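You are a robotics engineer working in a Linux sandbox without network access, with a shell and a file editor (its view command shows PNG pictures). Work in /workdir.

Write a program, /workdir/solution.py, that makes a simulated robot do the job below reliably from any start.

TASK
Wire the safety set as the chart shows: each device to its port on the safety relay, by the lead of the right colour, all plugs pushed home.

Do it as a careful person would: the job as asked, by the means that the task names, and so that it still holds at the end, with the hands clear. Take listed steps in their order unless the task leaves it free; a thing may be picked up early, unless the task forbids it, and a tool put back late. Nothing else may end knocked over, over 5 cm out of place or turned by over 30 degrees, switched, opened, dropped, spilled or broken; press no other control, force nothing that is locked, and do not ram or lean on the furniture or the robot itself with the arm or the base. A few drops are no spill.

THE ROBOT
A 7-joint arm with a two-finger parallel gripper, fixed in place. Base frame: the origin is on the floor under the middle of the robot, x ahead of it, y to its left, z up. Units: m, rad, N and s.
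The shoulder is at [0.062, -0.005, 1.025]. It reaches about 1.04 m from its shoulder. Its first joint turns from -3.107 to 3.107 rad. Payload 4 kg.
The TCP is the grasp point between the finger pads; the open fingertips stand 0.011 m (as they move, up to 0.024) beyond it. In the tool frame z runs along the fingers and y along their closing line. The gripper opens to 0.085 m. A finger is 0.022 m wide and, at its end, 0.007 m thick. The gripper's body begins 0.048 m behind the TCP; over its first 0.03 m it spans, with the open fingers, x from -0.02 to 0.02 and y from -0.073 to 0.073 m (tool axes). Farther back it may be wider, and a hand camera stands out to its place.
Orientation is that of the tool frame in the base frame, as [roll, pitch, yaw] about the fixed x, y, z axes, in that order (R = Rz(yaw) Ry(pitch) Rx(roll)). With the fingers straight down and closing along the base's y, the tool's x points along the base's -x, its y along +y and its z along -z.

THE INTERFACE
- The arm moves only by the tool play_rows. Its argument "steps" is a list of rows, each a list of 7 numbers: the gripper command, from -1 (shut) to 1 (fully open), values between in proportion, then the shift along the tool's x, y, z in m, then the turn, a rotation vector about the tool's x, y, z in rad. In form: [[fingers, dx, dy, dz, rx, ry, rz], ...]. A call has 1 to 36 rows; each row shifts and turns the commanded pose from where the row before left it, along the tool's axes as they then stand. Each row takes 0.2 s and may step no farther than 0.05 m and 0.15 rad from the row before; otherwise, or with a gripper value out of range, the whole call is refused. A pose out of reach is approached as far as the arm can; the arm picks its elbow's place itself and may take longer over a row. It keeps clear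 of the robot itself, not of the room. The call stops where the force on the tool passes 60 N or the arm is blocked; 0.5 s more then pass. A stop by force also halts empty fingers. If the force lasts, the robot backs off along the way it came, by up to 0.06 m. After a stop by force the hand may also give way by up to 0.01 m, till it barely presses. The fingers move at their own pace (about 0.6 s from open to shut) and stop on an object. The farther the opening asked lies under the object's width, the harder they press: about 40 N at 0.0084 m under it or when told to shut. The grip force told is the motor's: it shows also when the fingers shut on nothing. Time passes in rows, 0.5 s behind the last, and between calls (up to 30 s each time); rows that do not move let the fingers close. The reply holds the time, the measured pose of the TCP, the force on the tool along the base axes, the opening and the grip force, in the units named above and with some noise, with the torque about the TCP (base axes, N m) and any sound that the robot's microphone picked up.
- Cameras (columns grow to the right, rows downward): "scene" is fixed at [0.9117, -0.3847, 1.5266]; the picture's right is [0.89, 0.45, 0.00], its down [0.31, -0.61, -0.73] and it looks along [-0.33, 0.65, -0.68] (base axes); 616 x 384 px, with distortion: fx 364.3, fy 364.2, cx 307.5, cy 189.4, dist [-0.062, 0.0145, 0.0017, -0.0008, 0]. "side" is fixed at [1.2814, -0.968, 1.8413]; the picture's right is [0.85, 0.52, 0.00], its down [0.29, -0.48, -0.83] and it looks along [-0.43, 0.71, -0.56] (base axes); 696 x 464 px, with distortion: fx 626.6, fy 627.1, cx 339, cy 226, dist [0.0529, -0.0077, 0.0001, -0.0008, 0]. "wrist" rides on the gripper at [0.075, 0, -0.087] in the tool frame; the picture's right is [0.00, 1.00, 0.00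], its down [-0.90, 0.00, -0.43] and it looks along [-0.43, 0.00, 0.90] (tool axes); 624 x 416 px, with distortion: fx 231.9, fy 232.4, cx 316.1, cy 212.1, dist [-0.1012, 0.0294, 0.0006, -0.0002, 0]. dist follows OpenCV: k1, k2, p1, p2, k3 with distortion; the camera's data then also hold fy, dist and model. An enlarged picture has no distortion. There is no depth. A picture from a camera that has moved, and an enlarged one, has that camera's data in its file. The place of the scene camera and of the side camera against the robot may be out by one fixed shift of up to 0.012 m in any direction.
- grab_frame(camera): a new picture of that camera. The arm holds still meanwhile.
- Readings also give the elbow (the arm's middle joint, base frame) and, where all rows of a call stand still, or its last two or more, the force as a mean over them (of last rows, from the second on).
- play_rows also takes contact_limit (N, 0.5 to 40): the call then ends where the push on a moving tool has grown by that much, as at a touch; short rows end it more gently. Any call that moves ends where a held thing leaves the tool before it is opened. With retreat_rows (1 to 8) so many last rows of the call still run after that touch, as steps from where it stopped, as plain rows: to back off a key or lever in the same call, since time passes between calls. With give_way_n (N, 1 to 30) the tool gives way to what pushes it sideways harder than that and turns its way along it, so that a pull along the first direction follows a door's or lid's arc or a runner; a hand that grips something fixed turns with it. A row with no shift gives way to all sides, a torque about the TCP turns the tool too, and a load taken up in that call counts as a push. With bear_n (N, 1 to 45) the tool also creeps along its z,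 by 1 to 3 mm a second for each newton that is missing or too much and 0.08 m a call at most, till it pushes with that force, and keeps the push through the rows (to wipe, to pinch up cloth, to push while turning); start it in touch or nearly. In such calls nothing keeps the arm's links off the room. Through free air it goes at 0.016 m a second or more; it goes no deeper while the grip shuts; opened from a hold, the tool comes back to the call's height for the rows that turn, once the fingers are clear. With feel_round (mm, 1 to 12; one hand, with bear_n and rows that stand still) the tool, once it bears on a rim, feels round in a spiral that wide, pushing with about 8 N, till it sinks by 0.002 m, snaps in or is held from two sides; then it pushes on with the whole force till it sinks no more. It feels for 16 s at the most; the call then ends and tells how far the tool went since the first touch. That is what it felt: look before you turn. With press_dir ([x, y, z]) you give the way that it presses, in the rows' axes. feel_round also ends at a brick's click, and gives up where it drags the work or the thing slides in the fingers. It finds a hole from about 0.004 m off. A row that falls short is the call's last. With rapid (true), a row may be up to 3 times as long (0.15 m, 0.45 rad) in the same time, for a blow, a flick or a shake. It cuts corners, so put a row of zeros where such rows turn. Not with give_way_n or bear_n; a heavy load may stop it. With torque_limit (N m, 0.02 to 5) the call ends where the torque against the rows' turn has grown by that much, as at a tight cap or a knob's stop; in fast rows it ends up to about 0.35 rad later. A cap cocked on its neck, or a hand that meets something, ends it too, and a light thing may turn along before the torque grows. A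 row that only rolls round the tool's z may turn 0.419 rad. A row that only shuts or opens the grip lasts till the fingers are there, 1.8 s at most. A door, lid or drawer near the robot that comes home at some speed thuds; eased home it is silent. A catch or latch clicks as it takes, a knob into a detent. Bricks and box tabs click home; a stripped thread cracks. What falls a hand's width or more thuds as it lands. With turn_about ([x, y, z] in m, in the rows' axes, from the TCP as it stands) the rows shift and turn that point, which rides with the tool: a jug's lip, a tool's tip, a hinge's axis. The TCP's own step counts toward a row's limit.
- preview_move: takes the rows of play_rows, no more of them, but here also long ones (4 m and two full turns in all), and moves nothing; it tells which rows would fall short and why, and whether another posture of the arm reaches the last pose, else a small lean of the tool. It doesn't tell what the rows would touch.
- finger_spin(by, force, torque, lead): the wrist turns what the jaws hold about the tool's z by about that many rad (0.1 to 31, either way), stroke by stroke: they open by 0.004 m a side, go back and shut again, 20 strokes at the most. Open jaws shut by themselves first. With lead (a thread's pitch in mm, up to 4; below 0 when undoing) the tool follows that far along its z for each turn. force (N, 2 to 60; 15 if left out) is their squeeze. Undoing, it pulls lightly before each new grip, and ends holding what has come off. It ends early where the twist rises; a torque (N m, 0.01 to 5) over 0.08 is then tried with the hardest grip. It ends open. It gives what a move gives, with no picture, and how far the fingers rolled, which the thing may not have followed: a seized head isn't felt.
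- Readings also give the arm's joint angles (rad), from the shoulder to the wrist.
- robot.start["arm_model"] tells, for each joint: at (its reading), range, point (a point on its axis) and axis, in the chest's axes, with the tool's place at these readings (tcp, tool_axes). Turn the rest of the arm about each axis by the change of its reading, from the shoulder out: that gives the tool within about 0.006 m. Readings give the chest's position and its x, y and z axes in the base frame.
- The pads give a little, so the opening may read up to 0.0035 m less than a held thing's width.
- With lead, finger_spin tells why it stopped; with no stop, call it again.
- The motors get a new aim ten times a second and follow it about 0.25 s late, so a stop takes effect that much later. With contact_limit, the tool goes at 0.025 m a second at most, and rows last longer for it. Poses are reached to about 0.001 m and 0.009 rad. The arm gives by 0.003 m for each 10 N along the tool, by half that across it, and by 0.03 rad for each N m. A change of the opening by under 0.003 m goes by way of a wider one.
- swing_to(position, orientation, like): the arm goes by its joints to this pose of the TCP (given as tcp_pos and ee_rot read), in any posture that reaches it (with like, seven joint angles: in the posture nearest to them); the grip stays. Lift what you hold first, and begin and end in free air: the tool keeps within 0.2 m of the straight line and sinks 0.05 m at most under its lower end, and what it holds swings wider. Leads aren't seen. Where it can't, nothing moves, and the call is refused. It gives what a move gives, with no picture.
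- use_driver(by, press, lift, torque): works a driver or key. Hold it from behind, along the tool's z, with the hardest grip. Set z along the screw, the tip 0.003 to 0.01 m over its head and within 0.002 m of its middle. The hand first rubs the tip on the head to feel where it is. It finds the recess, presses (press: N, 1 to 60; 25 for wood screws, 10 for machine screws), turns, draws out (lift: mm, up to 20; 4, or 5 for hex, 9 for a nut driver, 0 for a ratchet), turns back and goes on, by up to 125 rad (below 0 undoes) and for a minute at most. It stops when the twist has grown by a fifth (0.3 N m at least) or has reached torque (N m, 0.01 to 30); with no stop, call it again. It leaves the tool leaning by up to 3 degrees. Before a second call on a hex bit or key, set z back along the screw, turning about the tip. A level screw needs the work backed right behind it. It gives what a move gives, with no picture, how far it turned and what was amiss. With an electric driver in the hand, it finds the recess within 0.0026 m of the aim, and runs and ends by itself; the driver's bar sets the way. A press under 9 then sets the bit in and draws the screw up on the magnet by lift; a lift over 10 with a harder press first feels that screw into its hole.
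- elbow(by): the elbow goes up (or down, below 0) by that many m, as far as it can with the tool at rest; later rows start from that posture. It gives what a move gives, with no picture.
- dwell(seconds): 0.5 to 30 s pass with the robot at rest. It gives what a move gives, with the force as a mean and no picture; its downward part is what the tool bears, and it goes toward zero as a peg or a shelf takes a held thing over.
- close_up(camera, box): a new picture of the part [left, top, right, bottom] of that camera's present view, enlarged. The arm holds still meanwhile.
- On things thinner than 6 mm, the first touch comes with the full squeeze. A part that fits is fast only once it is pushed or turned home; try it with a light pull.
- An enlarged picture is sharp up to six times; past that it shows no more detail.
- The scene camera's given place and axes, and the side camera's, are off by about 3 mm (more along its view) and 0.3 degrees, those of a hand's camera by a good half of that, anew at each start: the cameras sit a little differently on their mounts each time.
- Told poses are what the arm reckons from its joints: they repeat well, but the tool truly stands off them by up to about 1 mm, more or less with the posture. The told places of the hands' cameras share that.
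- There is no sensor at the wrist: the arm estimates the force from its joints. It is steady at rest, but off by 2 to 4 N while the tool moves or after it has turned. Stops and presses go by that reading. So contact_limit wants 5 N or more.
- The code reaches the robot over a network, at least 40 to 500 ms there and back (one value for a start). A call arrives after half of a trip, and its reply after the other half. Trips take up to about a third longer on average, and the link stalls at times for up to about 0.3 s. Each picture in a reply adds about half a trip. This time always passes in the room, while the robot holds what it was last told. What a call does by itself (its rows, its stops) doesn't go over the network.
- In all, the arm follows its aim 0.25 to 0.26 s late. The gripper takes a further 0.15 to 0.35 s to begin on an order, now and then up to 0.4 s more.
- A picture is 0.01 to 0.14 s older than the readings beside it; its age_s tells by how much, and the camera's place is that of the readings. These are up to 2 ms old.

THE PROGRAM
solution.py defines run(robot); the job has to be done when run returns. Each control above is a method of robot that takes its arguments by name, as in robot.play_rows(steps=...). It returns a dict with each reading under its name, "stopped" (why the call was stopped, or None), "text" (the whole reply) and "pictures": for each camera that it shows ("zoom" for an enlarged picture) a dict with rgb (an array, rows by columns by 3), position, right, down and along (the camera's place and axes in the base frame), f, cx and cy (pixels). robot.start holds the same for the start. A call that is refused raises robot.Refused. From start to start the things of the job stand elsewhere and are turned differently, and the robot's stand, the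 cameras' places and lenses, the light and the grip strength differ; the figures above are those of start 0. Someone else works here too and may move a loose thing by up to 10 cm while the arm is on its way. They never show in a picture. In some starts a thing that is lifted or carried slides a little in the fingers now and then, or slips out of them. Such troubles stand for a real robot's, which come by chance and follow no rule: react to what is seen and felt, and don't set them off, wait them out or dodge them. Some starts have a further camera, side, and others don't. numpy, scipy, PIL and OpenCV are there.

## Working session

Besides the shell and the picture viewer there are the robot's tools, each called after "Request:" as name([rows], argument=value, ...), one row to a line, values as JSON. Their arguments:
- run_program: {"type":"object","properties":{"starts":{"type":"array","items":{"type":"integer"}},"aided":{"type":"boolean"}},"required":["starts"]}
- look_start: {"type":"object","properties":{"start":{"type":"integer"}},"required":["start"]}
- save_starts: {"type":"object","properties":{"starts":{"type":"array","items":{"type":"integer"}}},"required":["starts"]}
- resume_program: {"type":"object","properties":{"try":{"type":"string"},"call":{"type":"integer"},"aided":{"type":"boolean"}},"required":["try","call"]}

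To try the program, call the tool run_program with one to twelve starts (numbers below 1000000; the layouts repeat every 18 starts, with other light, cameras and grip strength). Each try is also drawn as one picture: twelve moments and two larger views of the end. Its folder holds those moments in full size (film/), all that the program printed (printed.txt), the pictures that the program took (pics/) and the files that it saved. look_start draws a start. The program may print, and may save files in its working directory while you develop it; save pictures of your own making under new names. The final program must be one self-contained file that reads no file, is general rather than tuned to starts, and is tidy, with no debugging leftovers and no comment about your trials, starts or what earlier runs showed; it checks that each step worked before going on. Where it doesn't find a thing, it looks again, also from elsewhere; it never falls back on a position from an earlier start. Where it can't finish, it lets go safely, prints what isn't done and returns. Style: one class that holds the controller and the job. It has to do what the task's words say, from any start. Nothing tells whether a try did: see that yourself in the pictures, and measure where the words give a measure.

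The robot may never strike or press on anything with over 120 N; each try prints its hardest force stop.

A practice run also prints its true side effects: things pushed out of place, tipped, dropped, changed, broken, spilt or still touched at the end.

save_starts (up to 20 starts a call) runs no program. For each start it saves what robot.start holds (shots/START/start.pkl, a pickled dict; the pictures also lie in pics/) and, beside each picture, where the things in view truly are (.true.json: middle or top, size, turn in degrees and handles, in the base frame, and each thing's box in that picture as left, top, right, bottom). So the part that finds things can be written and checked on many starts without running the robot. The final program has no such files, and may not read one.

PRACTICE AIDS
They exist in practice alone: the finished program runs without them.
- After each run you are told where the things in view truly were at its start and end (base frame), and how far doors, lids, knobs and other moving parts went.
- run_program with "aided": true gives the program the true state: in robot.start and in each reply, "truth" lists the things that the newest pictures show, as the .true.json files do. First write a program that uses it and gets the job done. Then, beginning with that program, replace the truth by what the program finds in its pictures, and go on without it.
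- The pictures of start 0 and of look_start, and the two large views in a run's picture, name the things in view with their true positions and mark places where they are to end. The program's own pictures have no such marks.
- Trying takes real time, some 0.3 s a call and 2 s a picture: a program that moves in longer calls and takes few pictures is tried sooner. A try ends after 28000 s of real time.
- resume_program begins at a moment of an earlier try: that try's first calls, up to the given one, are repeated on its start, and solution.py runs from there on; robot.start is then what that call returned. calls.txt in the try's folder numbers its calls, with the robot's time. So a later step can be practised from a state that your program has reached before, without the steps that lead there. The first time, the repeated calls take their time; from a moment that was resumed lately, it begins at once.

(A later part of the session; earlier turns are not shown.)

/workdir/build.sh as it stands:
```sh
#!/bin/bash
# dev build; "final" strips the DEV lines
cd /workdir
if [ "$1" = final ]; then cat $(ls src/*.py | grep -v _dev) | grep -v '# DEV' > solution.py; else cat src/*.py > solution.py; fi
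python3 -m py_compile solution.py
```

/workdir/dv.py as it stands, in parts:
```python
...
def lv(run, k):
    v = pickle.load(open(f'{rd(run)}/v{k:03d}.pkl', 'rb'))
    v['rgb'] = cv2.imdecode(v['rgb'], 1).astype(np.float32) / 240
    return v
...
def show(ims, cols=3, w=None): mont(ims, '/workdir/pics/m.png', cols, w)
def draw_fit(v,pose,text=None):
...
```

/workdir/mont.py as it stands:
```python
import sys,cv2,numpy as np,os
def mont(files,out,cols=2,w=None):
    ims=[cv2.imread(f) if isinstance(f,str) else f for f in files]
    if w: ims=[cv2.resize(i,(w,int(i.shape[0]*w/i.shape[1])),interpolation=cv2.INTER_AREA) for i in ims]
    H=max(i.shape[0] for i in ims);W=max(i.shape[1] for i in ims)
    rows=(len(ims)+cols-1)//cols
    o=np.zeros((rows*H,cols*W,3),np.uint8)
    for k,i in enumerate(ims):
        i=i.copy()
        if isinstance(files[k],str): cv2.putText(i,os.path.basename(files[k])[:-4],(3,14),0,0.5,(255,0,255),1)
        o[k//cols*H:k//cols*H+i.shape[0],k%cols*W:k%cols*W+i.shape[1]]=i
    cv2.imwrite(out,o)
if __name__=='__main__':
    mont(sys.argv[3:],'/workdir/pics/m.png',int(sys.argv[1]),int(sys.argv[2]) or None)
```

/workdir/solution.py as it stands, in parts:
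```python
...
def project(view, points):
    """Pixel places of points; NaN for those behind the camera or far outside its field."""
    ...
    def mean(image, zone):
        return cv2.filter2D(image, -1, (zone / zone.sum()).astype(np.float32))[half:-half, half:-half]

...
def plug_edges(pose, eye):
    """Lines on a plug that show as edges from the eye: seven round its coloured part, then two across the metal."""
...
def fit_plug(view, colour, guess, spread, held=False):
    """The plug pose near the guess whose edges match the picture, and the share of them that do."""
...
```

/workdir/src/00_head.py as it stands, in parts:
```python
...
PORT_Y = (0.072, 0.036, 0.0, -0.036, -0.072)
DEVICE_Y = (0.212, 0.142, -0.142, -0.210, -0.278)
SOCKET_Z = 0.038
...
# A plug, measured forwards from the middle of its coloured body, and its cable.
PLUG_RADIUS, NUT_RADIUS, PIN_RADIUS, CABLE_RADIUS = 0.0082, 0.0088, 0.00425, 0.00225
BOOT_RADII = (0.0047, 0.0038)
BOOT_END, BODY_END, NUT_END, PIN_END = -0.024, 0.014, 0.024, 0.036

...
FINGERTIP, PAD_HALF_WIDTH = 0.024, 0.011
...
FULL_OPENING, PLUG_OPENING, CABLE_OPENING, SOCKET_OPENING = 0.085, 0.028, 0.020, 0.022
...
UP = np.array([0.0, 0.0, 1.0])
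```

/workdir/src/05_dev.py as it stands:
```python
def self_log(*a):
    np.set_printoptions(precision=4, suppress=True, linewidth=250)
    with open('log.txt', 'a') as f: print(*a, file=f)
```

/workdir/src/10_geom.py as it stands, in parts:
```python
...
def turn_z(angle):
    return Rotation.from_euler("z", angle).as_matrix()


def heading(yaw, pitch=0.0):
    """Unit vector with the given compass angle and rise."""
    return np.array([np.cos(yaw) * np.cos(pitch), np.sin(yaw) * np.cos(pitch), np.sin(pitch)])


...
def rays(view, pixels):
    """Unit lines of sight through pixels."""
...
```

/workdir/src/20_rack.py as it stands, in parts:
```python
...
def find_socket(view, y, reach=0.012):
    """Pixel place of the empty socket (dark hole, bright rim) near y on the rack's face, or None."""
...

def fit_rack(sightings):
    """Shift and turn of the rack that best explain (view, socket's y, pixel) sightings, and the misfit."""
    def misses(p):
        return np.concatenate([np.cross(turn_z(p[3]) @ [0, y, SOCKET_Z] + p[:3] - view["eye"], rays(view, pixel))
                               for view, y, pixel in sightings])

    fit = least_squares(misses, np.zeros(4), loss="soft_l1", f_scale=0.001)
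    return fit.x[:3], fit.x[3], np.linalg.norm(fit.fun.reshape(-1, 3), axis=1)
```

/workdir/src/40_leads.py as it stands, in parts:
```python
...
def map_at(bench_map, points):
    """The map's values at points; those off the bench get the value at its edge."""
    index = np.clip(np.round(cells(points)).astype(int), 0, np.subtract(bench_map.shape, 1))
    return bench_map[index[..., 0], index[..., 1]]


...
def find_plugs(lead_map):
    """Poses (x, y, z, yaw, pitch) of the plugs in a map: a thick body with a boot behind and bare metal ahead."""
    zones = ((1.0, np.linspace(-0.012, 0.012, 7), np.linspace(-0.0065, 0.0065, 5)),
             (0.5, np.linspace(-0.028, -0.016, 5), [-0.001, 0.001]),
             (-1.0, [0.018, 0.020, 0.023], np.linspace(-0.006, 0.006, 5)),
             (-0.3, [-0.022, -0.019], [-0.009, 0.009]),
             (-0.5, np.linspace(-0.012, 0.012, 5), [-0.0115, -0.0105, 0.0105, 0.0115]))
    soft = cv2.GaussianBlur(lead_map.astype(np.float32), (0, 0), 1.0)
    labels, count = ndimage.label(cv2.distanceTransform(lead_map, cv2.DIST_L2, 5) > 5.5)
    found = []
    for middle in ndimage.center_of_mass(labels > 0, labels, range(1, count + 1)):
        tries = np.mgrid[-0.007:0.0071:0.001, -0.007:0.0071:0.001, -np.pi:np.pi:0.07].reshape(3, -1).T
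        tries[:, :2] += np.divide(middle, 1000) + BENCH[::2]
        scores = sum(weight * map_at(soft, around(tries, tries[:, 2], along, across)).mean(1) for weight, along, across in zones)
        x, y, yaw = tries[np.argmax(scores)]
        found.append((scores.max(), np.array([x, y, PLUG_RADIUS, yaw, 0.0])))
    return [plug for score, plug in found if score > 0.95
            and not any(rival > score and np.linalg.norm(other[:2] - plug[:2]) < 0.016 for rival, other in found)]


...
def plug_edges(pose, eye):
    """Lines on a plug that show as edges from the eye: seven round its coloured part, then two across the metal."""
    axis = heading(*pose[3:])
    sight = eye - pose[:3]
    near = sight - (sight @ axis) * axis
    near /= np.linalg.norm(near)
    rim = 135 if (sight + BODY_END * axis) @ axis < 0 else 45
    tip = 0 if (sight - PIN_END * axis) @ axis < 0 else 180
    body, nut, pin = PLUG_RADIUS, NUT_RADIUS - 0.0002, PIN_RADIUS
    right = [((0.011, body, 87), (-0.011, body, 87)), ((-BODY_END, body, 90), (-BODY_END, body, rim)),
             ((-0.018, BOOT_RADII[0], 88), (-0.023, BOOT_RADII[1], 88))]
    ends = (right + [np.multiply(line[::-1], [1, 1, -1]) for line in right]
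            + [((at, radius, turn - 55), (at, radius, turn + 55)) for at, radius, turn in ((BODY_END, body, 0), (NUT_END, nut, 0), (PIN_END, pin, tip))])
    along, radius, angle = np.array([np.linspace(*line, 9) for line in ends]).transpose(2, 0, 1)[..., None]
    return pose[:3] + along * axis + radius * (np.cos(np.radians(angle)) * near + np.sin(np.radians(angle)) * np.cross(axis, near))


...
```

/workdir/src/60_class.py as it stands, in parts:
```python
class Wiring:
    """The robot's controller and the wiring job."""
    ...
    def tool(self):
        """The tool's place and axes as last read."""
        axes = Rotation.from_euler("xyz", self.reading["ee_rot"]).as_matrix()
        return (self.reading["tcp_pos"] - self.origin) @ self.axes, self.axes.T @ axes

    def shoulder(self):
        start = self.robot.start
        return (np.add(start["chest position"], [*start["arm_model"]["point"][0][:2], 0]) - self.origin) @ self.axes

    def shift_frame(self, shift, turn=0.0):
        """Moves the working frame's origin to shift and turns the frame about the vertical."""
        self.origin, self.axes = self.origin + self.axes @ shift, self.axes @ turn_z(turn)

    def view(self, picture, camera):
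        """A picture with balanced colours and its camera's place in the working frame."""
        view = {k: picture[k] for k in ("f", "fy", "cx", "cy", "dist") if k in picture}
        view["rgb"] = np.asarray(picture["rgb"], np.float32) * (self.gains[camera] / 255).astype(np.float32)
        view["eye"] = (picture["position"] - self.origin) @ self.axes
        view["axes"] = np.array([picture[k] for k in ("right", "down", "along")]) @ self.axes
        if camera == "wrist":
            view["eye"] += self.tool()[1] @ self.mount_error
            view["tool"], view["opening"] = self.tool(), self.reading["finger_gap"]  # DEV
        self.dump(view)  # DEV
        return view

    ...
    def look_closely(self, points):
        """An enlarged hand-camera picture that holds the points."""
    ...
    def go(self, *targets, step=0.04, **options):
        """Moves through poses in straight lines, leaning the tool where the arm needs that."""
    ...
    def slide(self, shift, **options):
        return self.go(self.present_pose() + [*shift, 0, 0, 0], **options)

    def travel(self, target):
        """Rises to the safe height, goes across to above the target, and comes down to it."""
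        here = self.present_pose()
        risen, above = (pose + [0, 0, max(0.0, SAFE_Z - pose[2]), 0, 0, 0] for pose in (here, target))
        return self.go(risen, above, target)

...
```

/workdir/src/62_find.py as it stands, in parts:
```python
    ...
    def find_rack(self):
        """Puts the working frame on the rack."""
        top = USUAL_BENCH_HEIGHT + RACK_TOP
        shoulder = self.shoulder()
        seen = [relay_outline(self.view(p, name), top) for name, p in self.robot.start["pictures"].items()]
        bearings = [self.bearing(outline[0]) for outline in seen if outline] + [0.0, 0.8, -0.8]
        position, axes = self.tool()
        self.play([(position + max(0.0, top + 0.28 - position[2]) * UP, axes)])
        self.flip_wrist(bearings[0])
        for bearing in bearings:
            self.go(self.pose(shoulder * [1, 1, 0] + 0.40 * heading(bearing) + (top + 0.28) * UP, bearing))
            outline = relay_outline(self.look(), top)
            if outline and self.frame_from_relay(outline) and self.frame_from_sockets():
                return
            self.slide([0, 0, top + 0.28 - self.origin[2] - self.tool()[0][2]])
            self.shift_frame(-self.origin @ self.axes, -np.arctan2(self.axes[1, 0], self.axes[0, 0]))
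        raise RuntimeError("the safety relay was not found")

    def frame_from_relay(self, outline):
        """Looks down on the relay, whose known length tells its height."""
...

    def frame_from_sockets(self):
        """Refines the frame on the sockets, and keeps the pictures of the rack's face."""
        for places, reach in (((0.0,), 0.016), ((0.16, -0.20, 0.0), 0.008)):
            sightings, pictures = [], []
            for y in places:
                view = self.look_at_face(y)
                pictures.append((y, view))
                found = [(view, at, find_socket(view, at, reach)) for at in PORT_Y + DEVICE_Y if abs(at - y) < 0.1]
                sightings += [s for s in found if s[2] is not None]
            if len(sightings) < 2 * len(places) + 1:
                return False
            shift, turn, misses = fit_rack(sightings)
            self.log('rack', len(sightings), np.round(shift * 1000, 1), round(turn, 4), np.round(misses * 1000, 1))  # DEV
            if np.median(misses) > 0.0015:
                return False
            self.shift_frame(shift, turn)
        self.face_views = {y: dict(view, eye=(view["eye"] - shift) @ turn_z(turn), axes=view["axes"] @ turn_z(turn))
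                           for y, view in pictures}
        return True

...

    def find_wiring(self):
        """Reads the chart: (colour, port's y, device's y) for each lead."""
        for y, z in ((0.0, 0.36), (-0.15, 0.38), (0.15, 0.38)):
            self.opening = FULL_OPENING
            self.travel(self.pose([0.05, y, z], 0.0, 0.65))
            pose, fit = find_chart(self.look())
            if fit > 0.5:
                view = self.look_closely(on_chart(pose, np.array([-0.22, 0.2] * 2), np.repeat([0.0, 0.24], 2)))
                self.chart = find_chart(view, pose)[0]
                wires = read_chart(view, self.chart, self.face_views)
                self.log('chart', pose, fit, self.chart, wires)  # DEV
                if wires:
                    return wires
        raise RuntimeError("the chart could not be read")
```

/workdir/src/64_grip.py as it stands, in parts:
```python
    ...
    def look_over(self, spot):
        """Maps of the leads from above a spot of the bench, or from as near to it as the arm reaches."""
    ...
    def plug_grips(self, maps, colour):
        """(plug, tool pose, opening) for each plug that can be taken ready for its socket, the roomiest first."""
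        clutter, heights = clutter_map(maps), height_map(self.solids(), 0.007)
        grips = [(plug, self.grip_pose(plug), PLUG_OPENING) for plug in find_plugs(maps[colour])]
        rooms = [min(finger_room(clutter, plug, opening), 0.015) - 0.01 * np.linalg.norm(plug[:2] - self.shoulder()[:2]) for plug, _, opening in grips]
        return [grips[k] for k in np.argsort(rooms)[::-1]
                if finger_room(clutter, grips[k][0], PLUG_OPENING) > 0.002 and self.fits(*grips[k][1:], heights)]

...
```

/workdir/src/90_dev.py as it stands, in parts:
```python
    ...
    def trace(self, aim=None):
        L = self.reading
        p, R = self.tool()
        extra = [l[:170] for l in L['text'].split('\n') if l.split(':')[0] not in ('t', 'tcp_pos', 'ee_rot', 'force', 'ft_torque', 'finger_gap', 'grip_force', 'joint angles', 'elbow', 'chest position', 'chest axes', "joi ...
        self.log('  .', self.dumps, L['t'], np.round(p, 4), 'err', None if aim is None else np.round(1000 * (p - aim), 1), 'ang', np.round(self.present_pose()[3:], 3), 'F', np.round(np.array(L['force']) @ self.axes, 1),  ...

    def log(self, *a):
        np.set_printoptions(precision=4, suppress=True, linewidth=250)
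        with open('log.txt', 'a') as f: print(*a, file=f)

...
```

```bash
cd /workdir; python3 - <<'E'
s=open('src/20_rack.py').read()
a=s.index('def fit_rack')
s=s[:a]+'''def fit_rack(sightings, height_known):
    """The rack's shift and turn, and the hand camera's shift on its mount, that best explain sightings of the sockets.

    A sighting is (view, socket's y, pixel). Without a known height the camera is taken to sit right.
    """
    def misses(p):
        return np.array([np.cross(turn_z(p[3]) @ [0, y, SOCKET_Z] + p[:3] - view["eye"] - view["tool_axes"] @ p[4:], rays(view, pixel))
                         for view, y, pixel in sightings])

    held_still = np.array([0, 0, 100, 0, 0.1, 0.1, 0.1] if height_known else [0, 0, 0, 0, 100, 100, 100])
    p = least_squares(lambda p: np.append(misses(p), held_still * p), np.zeros(7), loss="soft_l1", f_scale=0.001, x_scale=0.001).x
    return p[:3], p[3], p[4:], np.linalg.norm(misses(p), axis=1)


'''
open('src/20_rack.py','w').write(s)
s=open('src/60_class.py').read()
s=s.replace('''            view["eye"] += self.tool()[1] @ self.mount_error
''','''            view["tool_axes"] = self.tool()[1]
            view["eye"] += view["tool_axes"] @ self.mount_error
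''')
open('src/60_class.py','w').write(s)
s=open('src/62_find.py').read()
s=s.replace("self.frame_from_relay(outline) and self.frame_from_sockets():","self.frame_from_relay(outline) and self.frame_from_sockets([(0.0, 0.0, 0.42)], False):")
a=s.index('    def frame_from_sockets'); b=s.index('    def find_wiring')
s=s[:a]+'''    def frame_from_sockets(self, outlooks, height_known):
        """Refines the frame on the sockets as seen from each (y, yaw, tilt), and keeps the pictures."""
        views = [(y, self.look_at_face(y, yaw, tilt)) for y, yaw, tilt in outlooks]
        sightings = [(view, at, find_socket(view, at, 0.014)) for y, view in views for at in PORT_Y + DEVICE_Y if abs(at - y) < 0.1]
        sightings = [sighting for sighting in sightings if sighting[2] is not None]
        if len(sightings) < 2 * len(outlooks) + 1:
            return False
        shift, turn, mount_shift, misses = fit_rack(sightings, height_known)
        self.log('rack', len(sightings), np.round(shift * 1000, 1), round(turn, 4), 'mount', np.round(mount_shift * 1000, 1), np.round(misses * 1000, 1))  # DEV
        if np.median(misses) > 0.0015:
            return False
        self.shift_frame(shift, turn)
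        self.mount_error += mount_shift
        self.face_views = {y: dict(view, eye=(view["eye"] + view["tool_axes"] @ mount_shift - shift) @ turn_z(turn), axes=view["axes"] @ turn_z(turn))
                           for (y, view), (_, _, tilt) in zip(views, outlooks) if tilt}
        return True

    def look_at_face(self, y, yaw=0.0, tilt=0.42):
        """A picture of the sockets round y."""
        self.go(self.pose([-0.03, y, 0.14] if tilt else [-0.05, y, 0.11], yaw, tilt), still=2)
        return self.look_closely([[0, y + dy, SOCKET_Z + dz] for dy in (-0.115, 0.115) for dz in (-0.03, 0.03)])

    def feel_bench(self):
        """Touches a bare spot of the bench, and puts the frame at its height."""
        clutter = np.maximum.reduce(list(self.look_over([-0.12, 0.0]).values()))
        room = cv2.distanceTransform(1 - clutter, cv2.DIST_L2, 5)
        spots = [self.pose([x, y, FINGERTIP], 0.0) for x in np.arange(-0.06, -0.2, -0.02) for y in np.arange(-0.14, 0.15, 0.02)]
        spot = max(filter(self.reaches, spots), key=lambda spot: min(map_at(room, spot), 40))
        self.opening = 0.0
        self.travel(spot + [0, 0, 0.014, 0, 0, 0])
        if self.slide([0, 0, -0.028], step=0.0015, contact_limit=6):
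            raise RuntimeError("the bench was not felt")
        self.log('touch', self.tool()[0][2] - FINGERTIP)  # DEV
        self.shift_frame((self.tool()[0][2] - FINGERTIP) * UP)
        self.slide([0, 0, 0.11 - FINGERTIP])

    def calibrate(self):
        """Settles the frame and the hand camera's place by touch and by views from several sides."""
        self.feel_bench()
        self.opening = FULL_OPENING
        outlooks = ((0.0, 0.0, 0.0), (0.03, -1.1, 0.0), (0.16, 0.0, 0.42), (0.0, 0.0, 0.42), (-0.20, 0.0, 0.42), (-0.03, 1.1, 0.0))
        if not any(self.frame_from_sockets(outlooks, True) for _ in range(2)):
            raise RuntimeError("the sockets were not found")

'''+s[b:]
open('src/62_find.py','w').write(s)
s=open('src/90_dev.py').read()
s=s.replace("        L = self.reading\n","        L = self.reading\n        if L['t'] > DEV_LIMIT: raise KeyboardInterrupt('dev limit')\n")
open('src/90_dev.py','w').write(s)
open('src/05_dev.py','a').write("DEV_LIMIT = 700\n\n\n")
E
cp src/95_job.py job_full.py
cat > src/95_job.py <<'E'
    def run(self):
        self.find_rack()
        self.calibrate()
        self.log('frame', self.origin, np.degrees(np.arctan2(self.axes[1, 0], self.axes[0, 0])), self.shoulder(), 'dumps', self.dumps)
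        maps = self.look_over([-0.12, 0])
        plug, pose, _ = self.plug_grips(maps, 'orange')[0]
        self.log('plug', plug, self.dumps)
        self.travel(pose + [0, 0, 0.1, 0, 0, 0])
        for a, b, z in ((0, 0, .05), (0.075, 0, .07), (0.075, 0, .16), (0.14, 0, .075), (0.03, 0.07, .075), (0.03, -0.07, .075)):
            self.go(pose + [*(turn_z(plug[3]) @ [a, b, z]), 0, 0, 0], still=2)
            self.look_closely(plug[:3] + 0.045 * np.array([heading(angle) for angle in range(6)]))
        print(self.origin)


def run(robot):
    Wiring(robot).run()
E
./build.sh
```

```text
(no output)
```

Request:
run_program(starts=[1,3,8,14,15,17])

```text
start 1: the program ran to its end; ended at 82 s after 42 calls; force stops 0; side effects: none; picture: runs/015_start1/film.png
truly, at the start (base frame, m): yellow lead middle [0.418, -0.279, 0.743]; yellow plug middle [0.531, -0.274, 0.748], turned -102.0 degrees; yellow plug middle [0.519, -0.328, 0.748], turned -102.0 degrees; blue lead middle [0.38, 0.488, 0.743]; blue plug middle [0.493, 0.484, 0.748], turned -106.0 degrees; blue plug middle [0.478, 0.431, 0.748], turned -106.0 degrees; red lead middle [0.531, 0.398, 0.743]; red plug middle [0.644, 0.425, 0.748], turned -103.0 degrees; red plug middle [0.631, 0.371, 0.748], turned -103.0 degrees; orange lead middle [0.388, 0.097, 0.743]; orange plug middle [0.397, 0.293, 0.748], turned 172.0 degrees; orange plug middle [0.382, -0.098, 0.748], turned 3.0 degrees; green lead middle [0.445, -0.492, 0.743]; green plug middle [0.535, -0.423, 0.748], turned -67.0 degrees; green plug middle [0.557, -0.474, 0.748], turned -67.0 degrees
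truly, at the end (base frame, m): yellow lead middle [0.418, -0.279, 0.743]; yellow plug middle [0.531, -0.274, 0.748], turned -102.0 degrees; yellow plug middle [0.519, -0.328, 0.748], turned -102.0 degrees; blue lead middle [0.38, 0.488, 0.743]; blue plug middle [0.493, 0.484, 0.748], turned -106.0 degrees; blue plug middle [0.478, 0.431, 0.748], turned -106.0 degrees; red lead middle [0.531, 0.398, 0.743]; red plug middle [0.644, 0.425, 0.748], turned -103.0 degrees; red plug middle [0.631, 0.371, 0.748], turned -103.0 degrees; orange lead middle [0.388, 0.097, 0.743]; orange plug middle [0.397, 0.293, 0.748], turned 172.0 degrees; orange plug middle [0.382, -0.098, 0.748], turned 3.0 degrees; green lead middle [0.445, -0.492, 0.743]; green plug middle [0.535, -0.423, 0.748], turned -67.0 degrees; green plug middle [0.557, -0.474, 0.748], turned -67.0 degrees
[0.501  0.0616 0.7398]

start 3: the program ran to its end; ended at 81 s after 42 calls; force stops 0; side effects: none; picture: runs/015_start3/film.png
truly, at the start (base frame, m): yellow lead middle [0.613, 0.039, 0.743]; yellow plug middle [0.667, 0.138, 0.748], turned -43.0 degrees; yellow plug middle [0.708, 0.1, 0.748], turned -43.0 degrees; blue lead middle [0.11, 0.664, 0.743]; blue plug middle [0.137, 0.773, 0.748], turned -28.0 degrees; blue plug middle [0.186, 0.747, 0.748], turned -28.0 degrees; red lead middle [0.288, 0.655, 0.743]; red plug middle [0.328, 0.761, 0.748], turned -35.0 degrees; red plug middle [0.373, 0.729, 0.748], turned -35.0 degrees; orange lead middle [0.444, 0.32, 0.743]; orange plug middle [0.302, 0.455, 0.748], turned -139.0 degrees; orange plug middle [0.587, 0.186, 0.748], turned 52.0 degrees; green lead middle [0.889, 0.049, 0.743]; green plug middle [0.885,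 0.162, 0.748], turned -12.0 degrees; green plug middle [0.939, 0.151, 0.748], turned -12.0 degrees
truly, at the end (base frame, m): yellow lead middle [0.613, 0.039, 0.743]; yellow plug middle [0.667, 0.138, 0.748], turned -43.0 degrees; yellow plug middle [0.708, 0.1, 0.748], turned -43.0 degrees; blue lead middle [0.11, 0.664, 0.743]; blue plug middle [0.137, 0.773, 0.748], turned -28.0 degrees; blue plug middle [0.186, 0.747, 0.748], turned -28.0 degrees; red lead middle [0.288, 0.655, 0.743]; red plug middle [0.328, 0.761, 0.748], turned -35.0 degrees; red plug middle [0.373, 0.729, 0.748], turned -35.0 degrees; orange lead middle [0.444, 0.32, 0.743]; orange plug middle [0.302, 0.455, 0.748], turned -139.0 degrees; orange plug middle [0.587, 0.186, 0.748], turned 52.0 degrees; green lead middle [0.889, 0.049, 0.743]; green plug middle [0.885, 0.162, 0.748], turned -12.0 degrees; green plug middle [0.939, 0.151, 0.748], turned -12.0 degrees; wiring chart middle [0.715, 0.536, 0.873], turned -36.0 degrees
[0.4495 0.3987 0.7392]

start 8: the program ran to its end; ended at 75 s after 42 calls; force stops 0; side effects: none; picture: runs/015_start8/film.png
truly, at the start (base frame, m): yellow lead middle [0.801, 0.065, 0.743]; yellow plug middle [0.795, 0.178, 0.748], turned -12.0 degrees; yellow plug middle [0.849, 0.167, 0.748], turned -12.0 degrees; blue lead middle [0.199, 0.694, 0.743]; blue plug middle [0.265, 0.786, 0.748], turned -50.0 degrees; blue plug middle [0.301, 0.743, 0.748], turned -50.0 degrees; red lead middle [0.363, 0.568, 0.747]; red plug middle [0.399, 0.605, 0.748], turned -8.0 degrees; red plug middle [0.454, 0.597, 0.748], turned -8.0 degrees; orange lead middle [0.398, 0.266, 0.743]; orange plug middle [0.258, 0.403, 0.748],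 turned -139.0 degrees; orange plug middle [0.54, 0.131, 0.748], turned 51.0 degrees; green lead middle [0.805, -0.013, 0.745]; green plug middle [0.875, 0.076, 0.748], turned -53.0 degrees; green plug middle [0.91, 0.032, 0.748], turned -52.0 degrees; wiring chart middle [0.697, 0.471, 0.873], turned -52.0 degrees
truly, at the end (base frame, m): yellow lead middle [0.801, 0.065, 0.743]; yellow plug middle [0.795, 0.178, 0.748], turned -12.0 degrees; yellow plug middle [0.849, 0.167, 0.748], turned -12.0 degrees; blue lead middle [0.199, 0.694, 0.743]; blue plug middle [0.265, 0.786, 0.748], turned -50.0 degrees; blue plug middle [0.301, 0.743, 0.748], turned -50.0 degrees; red lead middle [0.363, 0.568, 0.747]; red plug middle [0.399, 0.605, 0.748], turned -8.0 degrees; red plug middle [0.454, 0.597, 0.748], turned -8.0 degrees; orange lead middle [0.398, 0.266, 0.743]; orange plug middle [0.258, 0.403, 0.748], turned -139.0 degrees; orange plug middle [0.54, 0.131, 0.748], turned 51.0 degrees; green lead middle [0.805, -0.013, 0.745]; green plug middle [0.875, 0.076, 0.748], turned -53.0 degrees; green plug middle [0.91, 0.032, 0.748], turned -52.0 degrees; wiring chart middle [0.697, 0.471, 0.873], turned -52.0 degrees
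[0.4504 0.3269 0.7396]

start 14: the program ran to its end; ended at 88 s after 42 calls; force stops 0; side effects: none; picture: runs/015_start14/film.png
truly, at the start (base frame, m): yellow lead middle [0.647, 0.049, 0.743]; yellow plug middle [0.692, 0.152, 0.748], turned -38.0 degrees; yellow plug middle [0.736, 0.118, 0.748], turned -38.0 degrees; blue lead middle [0.032, 0.653, 0.743]; blue plug middle [0.127, 0.715, 0.748], turned -71.0 degrees; blue plug middle [0.145, 0.662, 0.748], turned -71.0 degrees; red lead middle [0.151, 0.445, 0.743]; red plug middle [0.143, 0.558, 0.748], turned -10.0 degrees; red plug middle [0.197, 0.548, 0.748], turned -10.0 degrees; orange lead middle [0.307, 0.302, 0.743]; orange plug middle [0.143, 0.409, 0.748], turned -128.0 degrees; orange plug middle [0.472, 0.197, 0.748], turned 62.0 degrees; green lead middle [0.662, -0.109, 0.743]; green plug middle [0.685, 0.002, 0.748], turned -26.0 degrees; green plug middle [0.734, -0.023, 0.748], turned -26.0 degrees
truly, at the end (base frame, m): yellow lead middle [0.647, 0.049, 0.743]; yellow plug middle [0.692, 0.152, 0.748], turned -38.0 degrees; yellow plug middle [0.736, 0.118, 0.748], turned -38.0 degrees; blue lead middle [0.032, 0.653, 0.743]; blue plug middle [0.127, 0.715, 0.748], turned -71.0 degrees; blue plug middle [0.145, 0.662, 0.748], turned -71.0 degrees; red lead middle [0.151, 0.445, 0.743]; red plug middle [0.143, 0.558, 0.748], turned -10.0 degrees; red plug middle [0.197, 0.548, 0.748], turned -10.0 degrees; orange lead middle [0.307, 0.302, 0.743]; orange plug middle [0.143, 0.409, 0.748], turned -128.0 degrees; orange plug middle [0.472, 0.197, 0.748], turned 62.0 degrees; green lead middle [0.662, -0.109, 0.743]; green plug middle [0.685, 0.002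, 0.748], turned -26.0 degrees; green plug middle [0.734, -0.023, 0.748], turned -26.0 degrees; wiring chart middle [0.755, 0.423, 0.873], turned -58.0 degrees
[0.4141 0.3629 0.74  ]

start 15: the program ran to its end; ended at 79 s after 42 calls; force stops 0; side effects: none; picture: runs/015_start15/film.png
truly, at the start (base frame, m): yellow lead middle [0.769, 0.214, 0.745]; yellow plug middle [0.755, 0.321, 0.748], turned -47.0 degrees; yellow plug middle [0.793, 0.281, 0.748], turned -47.0 degrees; blue lead middle [0.146, 0.703, 0.743]; blue plug middle [0.251, 0.746, 0.748], turned -82.0 degrees; blue plug middle [0.259, 0.691, 0.748], turned -82.0 degrees; red lead middle [0.279, 0.628, 0.743]; red plug middle [0.352, 0.713, 0.748], turned -55.0 degrees; red plug middle [0.384, 0.668, 0.748], turned -55.0 degrees; orange lead middle [0.467, 0.245, 0.743]; orange plug middle [0.313, 0.366, 0.748], turned -133.0 degrees; orange plug middle [0.623, 0.127, 0.748], turned 58.0 degrees; green lead middle [0.735, -0.039, 0.743]; green plug middle [0.821, 0.035, 0.748], turned -64.0 degrees; green plug middle [0.846, -0.015, 0.748], turned -64.0 degrees
truly, at the end (base frame, m): yellow lead middle [0.769, 0.214, 0.745]; yellow plug middle [0.755, 0.321, 0.748], turned -47.0 degrees; yellow plug middle [0.793, 0.281, 0.748], turned -47.0 degrees; blue lead middle [0.146, 0.703, 0.743]; blue plug middle [0.251, 0.746, 0.748], turned -82.0 degrees; blue plug middle [0.259, 0.691, 0.748], turned -82.0 degrees; red lead middle [0.279, 0.628, 0.743]; red plug middle [0.352, 0.713, 0.748], turned -55.0 degrees; red plug middle [0.384, 0.668, 0.748], turned -55.0 degrees; orange lead middle [0.467, 0.245, 0.743]; orange plug middle [0.313, 0.366, 0.748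], turned -133.0 degrees; orange plug middle [0.623, 0.127, 0.748], turned 58.0 degrees; green lead middle [0.735, -0.039, 0.743]; green plug middle [0.821, 0.035, 0.748], turned -64.0 degrees; green plug middle [0.846, -0.015, 0.748], turned -64.0 degrees; wiring chart middle [0.734, 0.594, 0.873], turned -39.0 degrees
[0.4854 0.3615 0.7401]

start 17: the program ran to its end; ended at 73 s after 42 calls; force stops 0; side effects: none; picture: runs/015_start17/film.png
truly, at the start (base frame, m): yellow lead middle [0.556, -0.387, 0.743]; yellow plug middle [0.669, -0.386, 0.748], turned -104.0 degrees; yellow plug middle [0.656, -0.439, 0.748], turned -104.0 degrees; blue lead middle [0.571, 0.364, 0.743]; blue plug middle [0.667, 0.423, 0.748], turned -73.0 degrees; blue plug middle [0.684, 0.37, 0.748], turned -73.0 degrees; red lead middle [0.577, 0.289, 0.743]; red plug middle [0.687, 0.317, 0.748], turned -90.0 degrees; red plug middle [0.686, 0.261, 0.748], turned -91.0 degrees; orange lead middle [0.386, -0.035, 0.743]; orange plug middle [0.445, 0.152, 0.748], turned 158.0 degrees; orange plug middle [0.33, -0.222, 0.748], turned -12.0 degrees; green lead middle [0.517, -0.5, 0.743]; green plug middle [0.624, -0.536, 0.748], turned -123.0 degrees; green plug middle [0.594, -0.582, 0.748], turned -123.0 degrees; wiring chart middle [0.789, -0.096, 0.873], turned -89.0 degrees
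truly, at the end (base frame, m): yellow lead middle [0.556, -0.387, 0.743]; yellow plug middle [0.669, -0.386, 0.748], turned -104.0 degrees; yellow plug middle [0.656, -0.439, 0.748], turned -104.0 degrees; blue lead middle [0.571, 0.364, 0.743]; blue plug middle [0.667, 0.423, 0.748], turned -73.0 degrees; red lead middle [0.577, 0.289, 0.743]; red plug middle [0.686, 0.261, 0.748], turned -91.0 degrees; orange lead middle [0.386, -0.035, 0.743]; orange plug middle [0.445, 0.152, 0.748], turned 158.0 degrees; orange plug middle [0.33, -0.222, 0.748], turned -12.0 degrees; green lead middle [0.517, -0.5, 0.743]; green plug middle [0.624, -0.536, 0.748], turned -123.0 degrees; green plug middle [0.594, -0.582, 0.748], turned -123.0 degrees
[ 0.5005 -0.0368  0.7397]
```

```bash
cd /workdir; for d in runs/015_*; do echo $d; grep -v '^  \.' $d/log.txt | cut -c1-200; done
```

```text
runs/015_start1
rack 5 [ 0.7  0.6 -9.9] 0.0002 mount [ 0.  0. -0.] [0.1 0.1 0.  0.  0. ]
touch -0.003729756282897269
rack 22 [1.8 0.  0. ] -0.0036 mount [-0.  -0.   3.7] [0.2 0.3 0.2 0.5 0.2 0.1 0.1 0.3 0.4 0.2 0.2 0.3 0.3 0.5 0.5 0.3 0.1 0.2 0.3 0.1 0.3 0.3]
frame [0.501  0.0616 0.7398] -0.19376564937790333 [-0.4409 -0.063   0.285 ] dumps 13
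plug [-0.1184 -0.1583  0.0082 -1.6016  0.    ] 14
runs/015_start14
rack 5 [  5.1  -0.4 -13.2] -0.0019 mount [-0.  0.  0.] [0.  0.1 0.1 0.  0. ]
touch 0.0017755597934979925
rack 22 [-3.  -0.5  0. ] 0.0019 mount [ 1.9 -0.3 -2.9] [0.2 0.3 0.4 0.2 0.2 0.3 0.4 0.2 0.1 0.1 0.1 0.1 0.1 0.2 0.2 0.5 0.6 0.6 0.4 0.3 0.2 0.2]
frame [0.4141 0.3629 0.74  ] 44.99863372440912 [-0.507  -0.0066  0.2848] dumps 13
plug [-0.0783 -0.1557  0.0082 -1.3916  0.    ] 14
runs/015_start15
rack 5 [ 1.4 -0.3 -6.4] 0.0001 mount [ 0.  0. -0.] [0.  0.1 0.1 0.1 0. ]
touch -0.0024800922523915206
rack 22 [ 0.8 -1.8  0. ] 0.0007 mount [ 0.4 -1.5  2. ] [0.1 0.1 0.1 0.3 0.1 0.1 0.2 0.1 0.1 0.1 0.3 0.2 0.2 0.2 0.1 0.1 0.1 0.  0.1 0.1 0.1 0.1]
frame [0.4854 0.3615 0.7401] 45.04696775423279 [-0.5563  0.0457  0.2847] dumps 13
plug [-0.1205  0.1205  0.0082  1.6884  0.    ] 14
runs/015_start17
rack 5 [ 0.8  0.2 -3.2] -0.0012 mount [ 0. -0.  0.] [0.  0.  0.  0.1 0.1]
touch -3.833947589668846e-05
rack 22 [-1.6  0.9  0. ] 0.0011 mount [ 1.2  0.9 -0.9] [0.1 0.3 0.4 0.2 0.1 0.1 0.1 0.1 0.2 0.1 0.3 0.3 0.1 0.1 0.  0.2 0.1 0.1 0.1 0.  0.3 0.2]
frame [ 0.5005 -0.0368  0.7397] -0.005940486246713387 [-0.4404  0.0367  0.2849] dumps 13
plug [-0.169  -0.183   0.0082 -1.8116  0.    ] 14
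runs/015_start3
rack 5 [ 3.   0.8 -9.7] -0.0102 mount [ 0. -0.  0.] [0.1 0.1 0.1 0.  0. ]
touch -0.000574719636812198
rack 22 [2.1 2.4 0. ] 0.0009 mount [-1.6  2.4  1.2] [0.1 0.1 0.2 0.  0.1 0.1 0.3 0.2 0.1 0.3 0.2 0.2 0.1 0.1 0.1 0.1 0.2 0.4 0.1 0.1 0.2 0.1]
frame [0.4495 0.3987 0.7392] 44.983125380808254 [-0.557  -0.0063  0.2855] dumps 13
plug [-0.0649  0.1403  0.0082  1.6184  0.    ] 14
runs/015_start8
rack 5 [ 2.9 -0.2 -7.9] -0.0073 mount [ 0.  0. -0.] [0.  0.  0.  0.1 0.1]
touch 0.0005035143695735385
rack 22 [-1.1 -0.4  0. ] 0.0007 mount [ 0.8 -0.4 -0.6] [0.2 0.1 0.2 0.1 0.  0.1 0.1 0.4 0.3 0.4 0.1 0.  0.  0.1 0.1 0.3 0.3 0.2 0.2 0.  0.  0. ]
frame [0.4504 0.3269 0.7396] 45.0876909920182 [-0.507   0.0457  0.2851] dumps 13
plug [-0.083   0.1866  0.0082  1.6184  0.    ] 14
```

```bash
cd /workdir
cat > t9.py <<'E'
from dv import *
import solution as S, re
from scipy.optimize import least_squares
names=['PLUG_RADIUS','NUT_RADIUS','PIN_RADIUS','BODY_END','NUT_END','PIN_END']
def setd(d):
    for n,x in zip(names,d): setattr(S,n,x)
    S.BOOT_RADII=tuple(d[6:8])
d0=np.array([getattr(S,n) for n in names]+list(S.BOOT_RADII))*0.95
ims=[]
for s in (1,3,8,14,15,17):
    setd(d0)
    line=[l for l in open(f'runs/015_start{s}/log.txt') if l.startswith('plug')][0]
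    g=np.array(re.findall(r'\[(.*)\]',line)[0].split(),float)
    V=[lv((15,s),k) for k in range(15,21)]
    obs=[]
    for v in V:
        p,q=fit_plug(v,'orange',g,np.array([.003,.003,.003,.1,.05]))
        f,c,m=S.DBG
        px=project(v,plug_edges(p,v['eye'])); n=np.gradient(px,axis=1)[...,::-1]*[1,-1]; n/=np.linalg.norm(n,axis=-1,keepdims=True)
        obs.append((f,c,n,v['f']/((p[:3]-v['eye'])@v['axes'][2])))
        if s in(1,14): ims.append(draw_fit(v,p,'%d z%.1f p%.3f'%(s,p[2]*1000,p[4])))
    def res(x):
        setd(x[5:13]); r=[]
        for k,(v,(f,c,n,sc)) in enumerate(zip(V,obs)):
            e=x[13+3*k:16+3*k]
            r.append((np.nan_to_num(np.sum((project(dict(v,eye=v['eye']+e),plug_edges(x[:5],v['eye']))-f)*n,-1))/sc/0.0002*c).ravel())
        return np.concatenate([np.arcsinh(np.concatenate(r)),x[13:]/0.0001])
    x=least_squares(res,np.r_[g,d0,np.zeros(18)],x_scale=0.001).x
    print(s,'z %.1f pitch %.3f'%(x[2]*1000,x[4]),np.round(x[5:13]*1000,2),'rms',np.sqrt(np.mean(res(x)**2)).round(2))
show(ims,4,468)
E
python3 t9.py
```

```text
1 z 8.2 pitch 0.032 [ 7.44  7.83  3.75 13.42 22.53 33.44  4.25  3.42] rms 0.67
3 z 8.4 pitch 0.017 [ 7.44  7.81  3.98 13.43 22.55 33.44  4.27  3.46] rms 0.66
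8 z 7.7 pitch 0.021 [ 7.49  7.93  3.77 13.43 22.59 33.55  4.3   3.47] rms 0.69
14 z 7.0 pitch 0.013 [ 7.53  7.79  4.1  13.46 22.77 33.77  4.3   3.47] rms 1.06
15 z 8.3 pitch 0.019 [ 7.46  7.77  3.65 13.44 22.61 33.61  4.25  3.42] rms 0.66
17 z 7.6 pitch 0.026 [ 7.49  7.86  3.7  13.43 22.58 33.65  4.27  3.45] rms 0.66
```

View /workdir/pics/m.png

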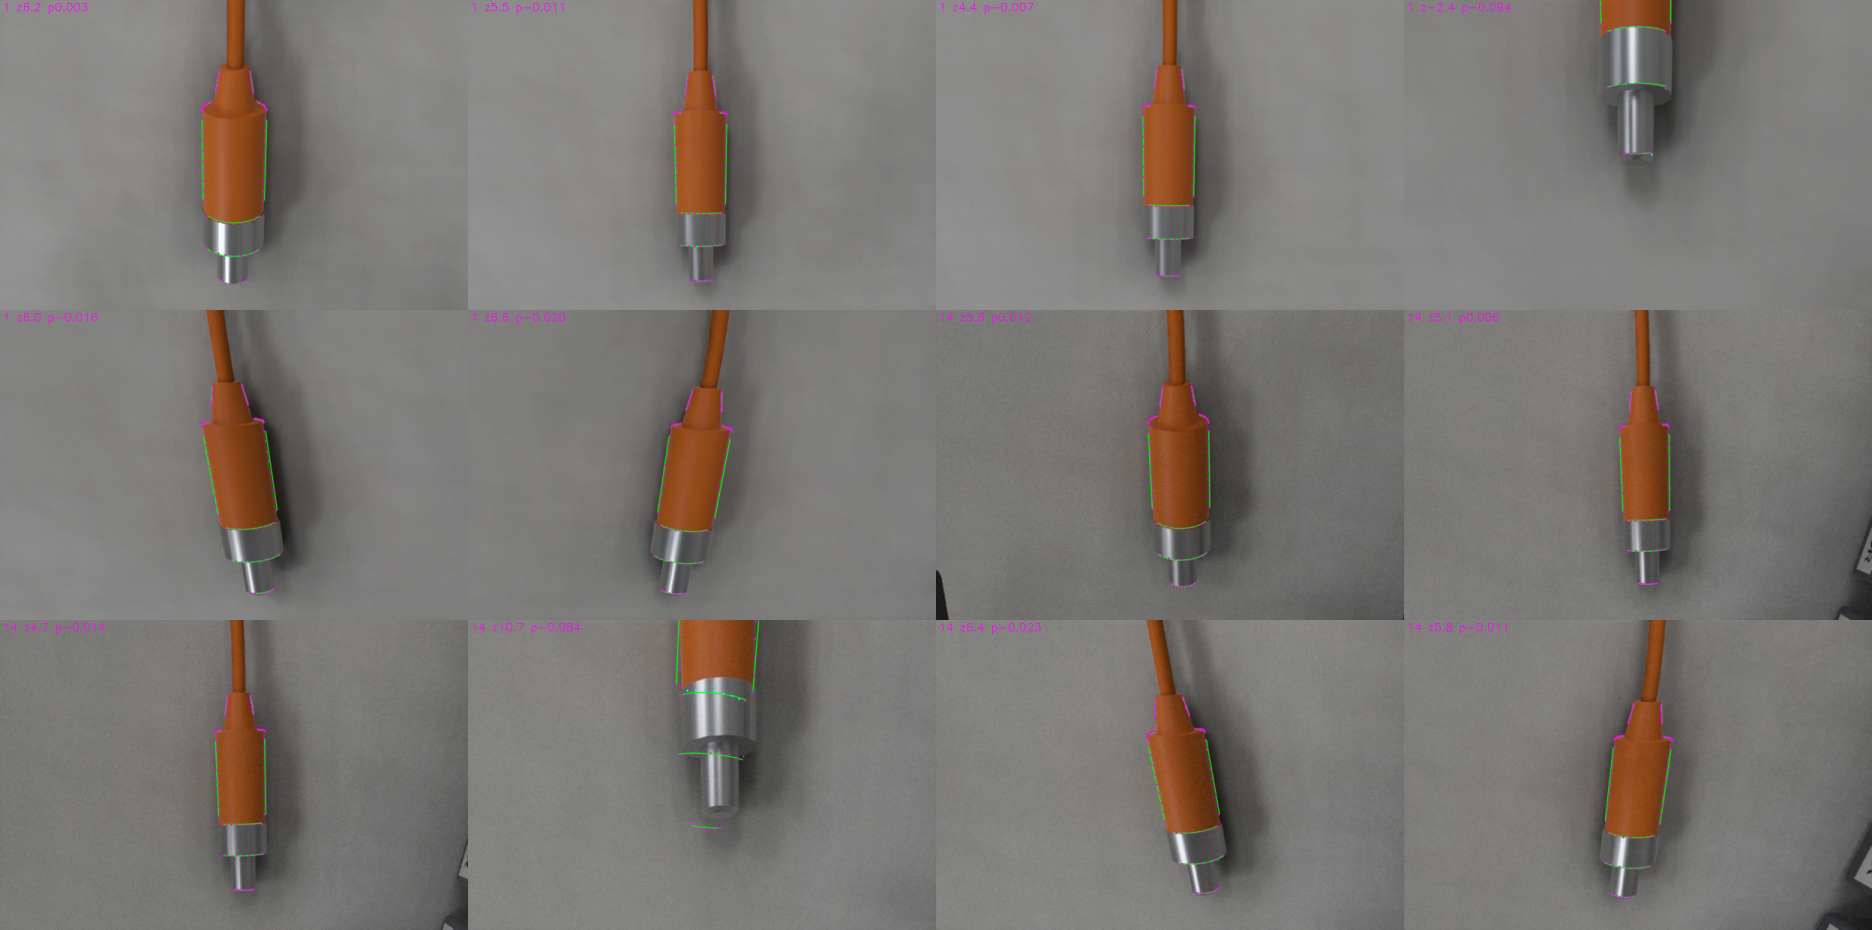

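```bash
cd /workdir; sed -i 's/for k in range(15,21)\]/for k in (15,16,17,19,20)]/; s/np.zeros(18)/np.zeros(15)/' t9.py; python3 t9.py
python3 - <<'E'
s=open('src/00_head.py').read()
s=s.replace("0.0082, 0.0088, 0.00425, 0.00225","0.0075, 0.0080, 0.0039, 0.0021").replace("(0.0047, 0.0038)","(0.0043, 0.00345)").replace("-0.024, 0.014, 0.024, 0.036","-0.0245, 0.0135, 0.0226, 0.0336")
s=s.replace("BOOT_RADII =","PLUG_Z, BOOT_RADII = 0.0078,")
open('src/00_head.py','w').write(s)
s=open('src/40_leads.py').read()
s=s.replace("np.array([x, y, PLUG_RADIUS, yaw, 0.0])","np.array([x, y, PLUG_Z, yaw, 0.0])").replace("NUT_RADIUS - 0.0002","NUT_RADIUS - 0.0001")
s=s.replace("np.linspace(-0.012, 0.012, 7), np.linspace(-0.0065, 0.0065, 5)","np.linspace(-0.0115, 0.0115, 7), np.linspace(-0.006, 0.006, 5)").replace("[-0.0115, -0.0105, 0.0105, 0.0115]","[-0.011, -0.010, 0.010, 0.011]").replace("[0.018, 0.020, 0.023]","[0.0175, 0.0195, 0.022]").replace("> 5.5)","> 5.2)")
open('src/40_leads.py','w').write(s)
E
./build.sh; cat > t10.py <<'E'
from dv import *
import re
for s in (1,3,8,14,15,17):
    line=[l for l in open(f'runs/015_start{s}/log.txt') if l.startswith('plug')][0]
    g=np.array(re.findall(r'\[(.*)\]',line)[0].split(),float)
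    out=[]
    for k in (15,16,19,20):
        for held in (False,True):
            p,q=fit_plug(lv((15,s),k),'orange',g,np.array([.01,.003,.01,.1,.1]),held)
            out.append('%.1f/%.3f'%(p[2]*1000,p[4]))
    print(s,*out)
for k in (21,22,29,37):
    v=lv(14,k); pos,ax=v['tool']
    g=np.array([*pos+0.017*ax[:,2],0,np.arcsin(-ax[2,0])])
    p,q=fit_plug(v,'orange',g+[-.003,0,0,0,0],np.array([.01,.003,.01,.03,.1]),True); print(k,np.round((p-g)*1000,1),q)
E
python3 t10.py
```

```text
1 z 8.1 pitch 0.021 [ 7.48  7.96  3.94 13.43 22.51 33.5   4.26  3.43] rms 0.41
3 z 8.3 pitch 0.019 [ 7.47  7.96  3.91 13.42 22.51 33.5   4.26  3.45] rms 0.4
8 z 7.6 pitch 0.018 [ 7.51  8.06  3.78 13.44 22.57 33.64  4.3   3.47] rms 0.42
14 z 7.6 pitch 0.017 [ 7.51  7.97  4.08 13.42 22.59 33.6   4.28  3.45] rms 0.47
15 z 8.3 pitch 0.019 [ 7.48  7.9   3.45 13.43 22.57 33.78  4.26  3.44] rms 0.44
17 z 7.5 pitch 0.019 [ 7.5   7.96  3.67 13.43 22.57 33.81  4.28  3.46] rms 0.48
1 7.9/0.020 8.1/0.016 7.3/0.031 7.3/0.026 7.6/0.021 7.6/0.013 7.9/0.019 7.9/0.017
3 8.2/0.016 8.4/0.012 7.4/0.040 7.3/0.037 7.8/0.022 7.8/0.022 7.7/0.024 7.7/0.015
8 7.6/0.015 8.0/0.011 7.3/0.033 7.5/0.034 7.2/0.022 7.3/0.022 7.7/0.017 7.8/0.020
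14 7.5/0.029 7.5/0.028 6.9/0.037 7.0/0.039 7.9/0.016 7.9/0.020 7.6/0.024 7.7/0.024
15 7.9/0.016 8.0/0.014 8.4/0.056 8.2/0.046 7.6/0.017 7.6/0.015 8.0/0.018 8.0/0.013
17 7.5/0.022 7.4/0.022 7.5/0.033 7.4/0.033 7.8/0.019 7.8/0.021 7.5/0.027 7.6/0.034
21 [-3.7 -0.3 -0.1  1.4 59.5] 1.0
22 [-3.9 -0.2 -0.2  1.4 58.8] 1.0
29 [-3.9 -0.1  1.   2.4 46.9] 1.0
37 [ -3.9  -0.3  -0.7   3.9 106.2] 1.0
```

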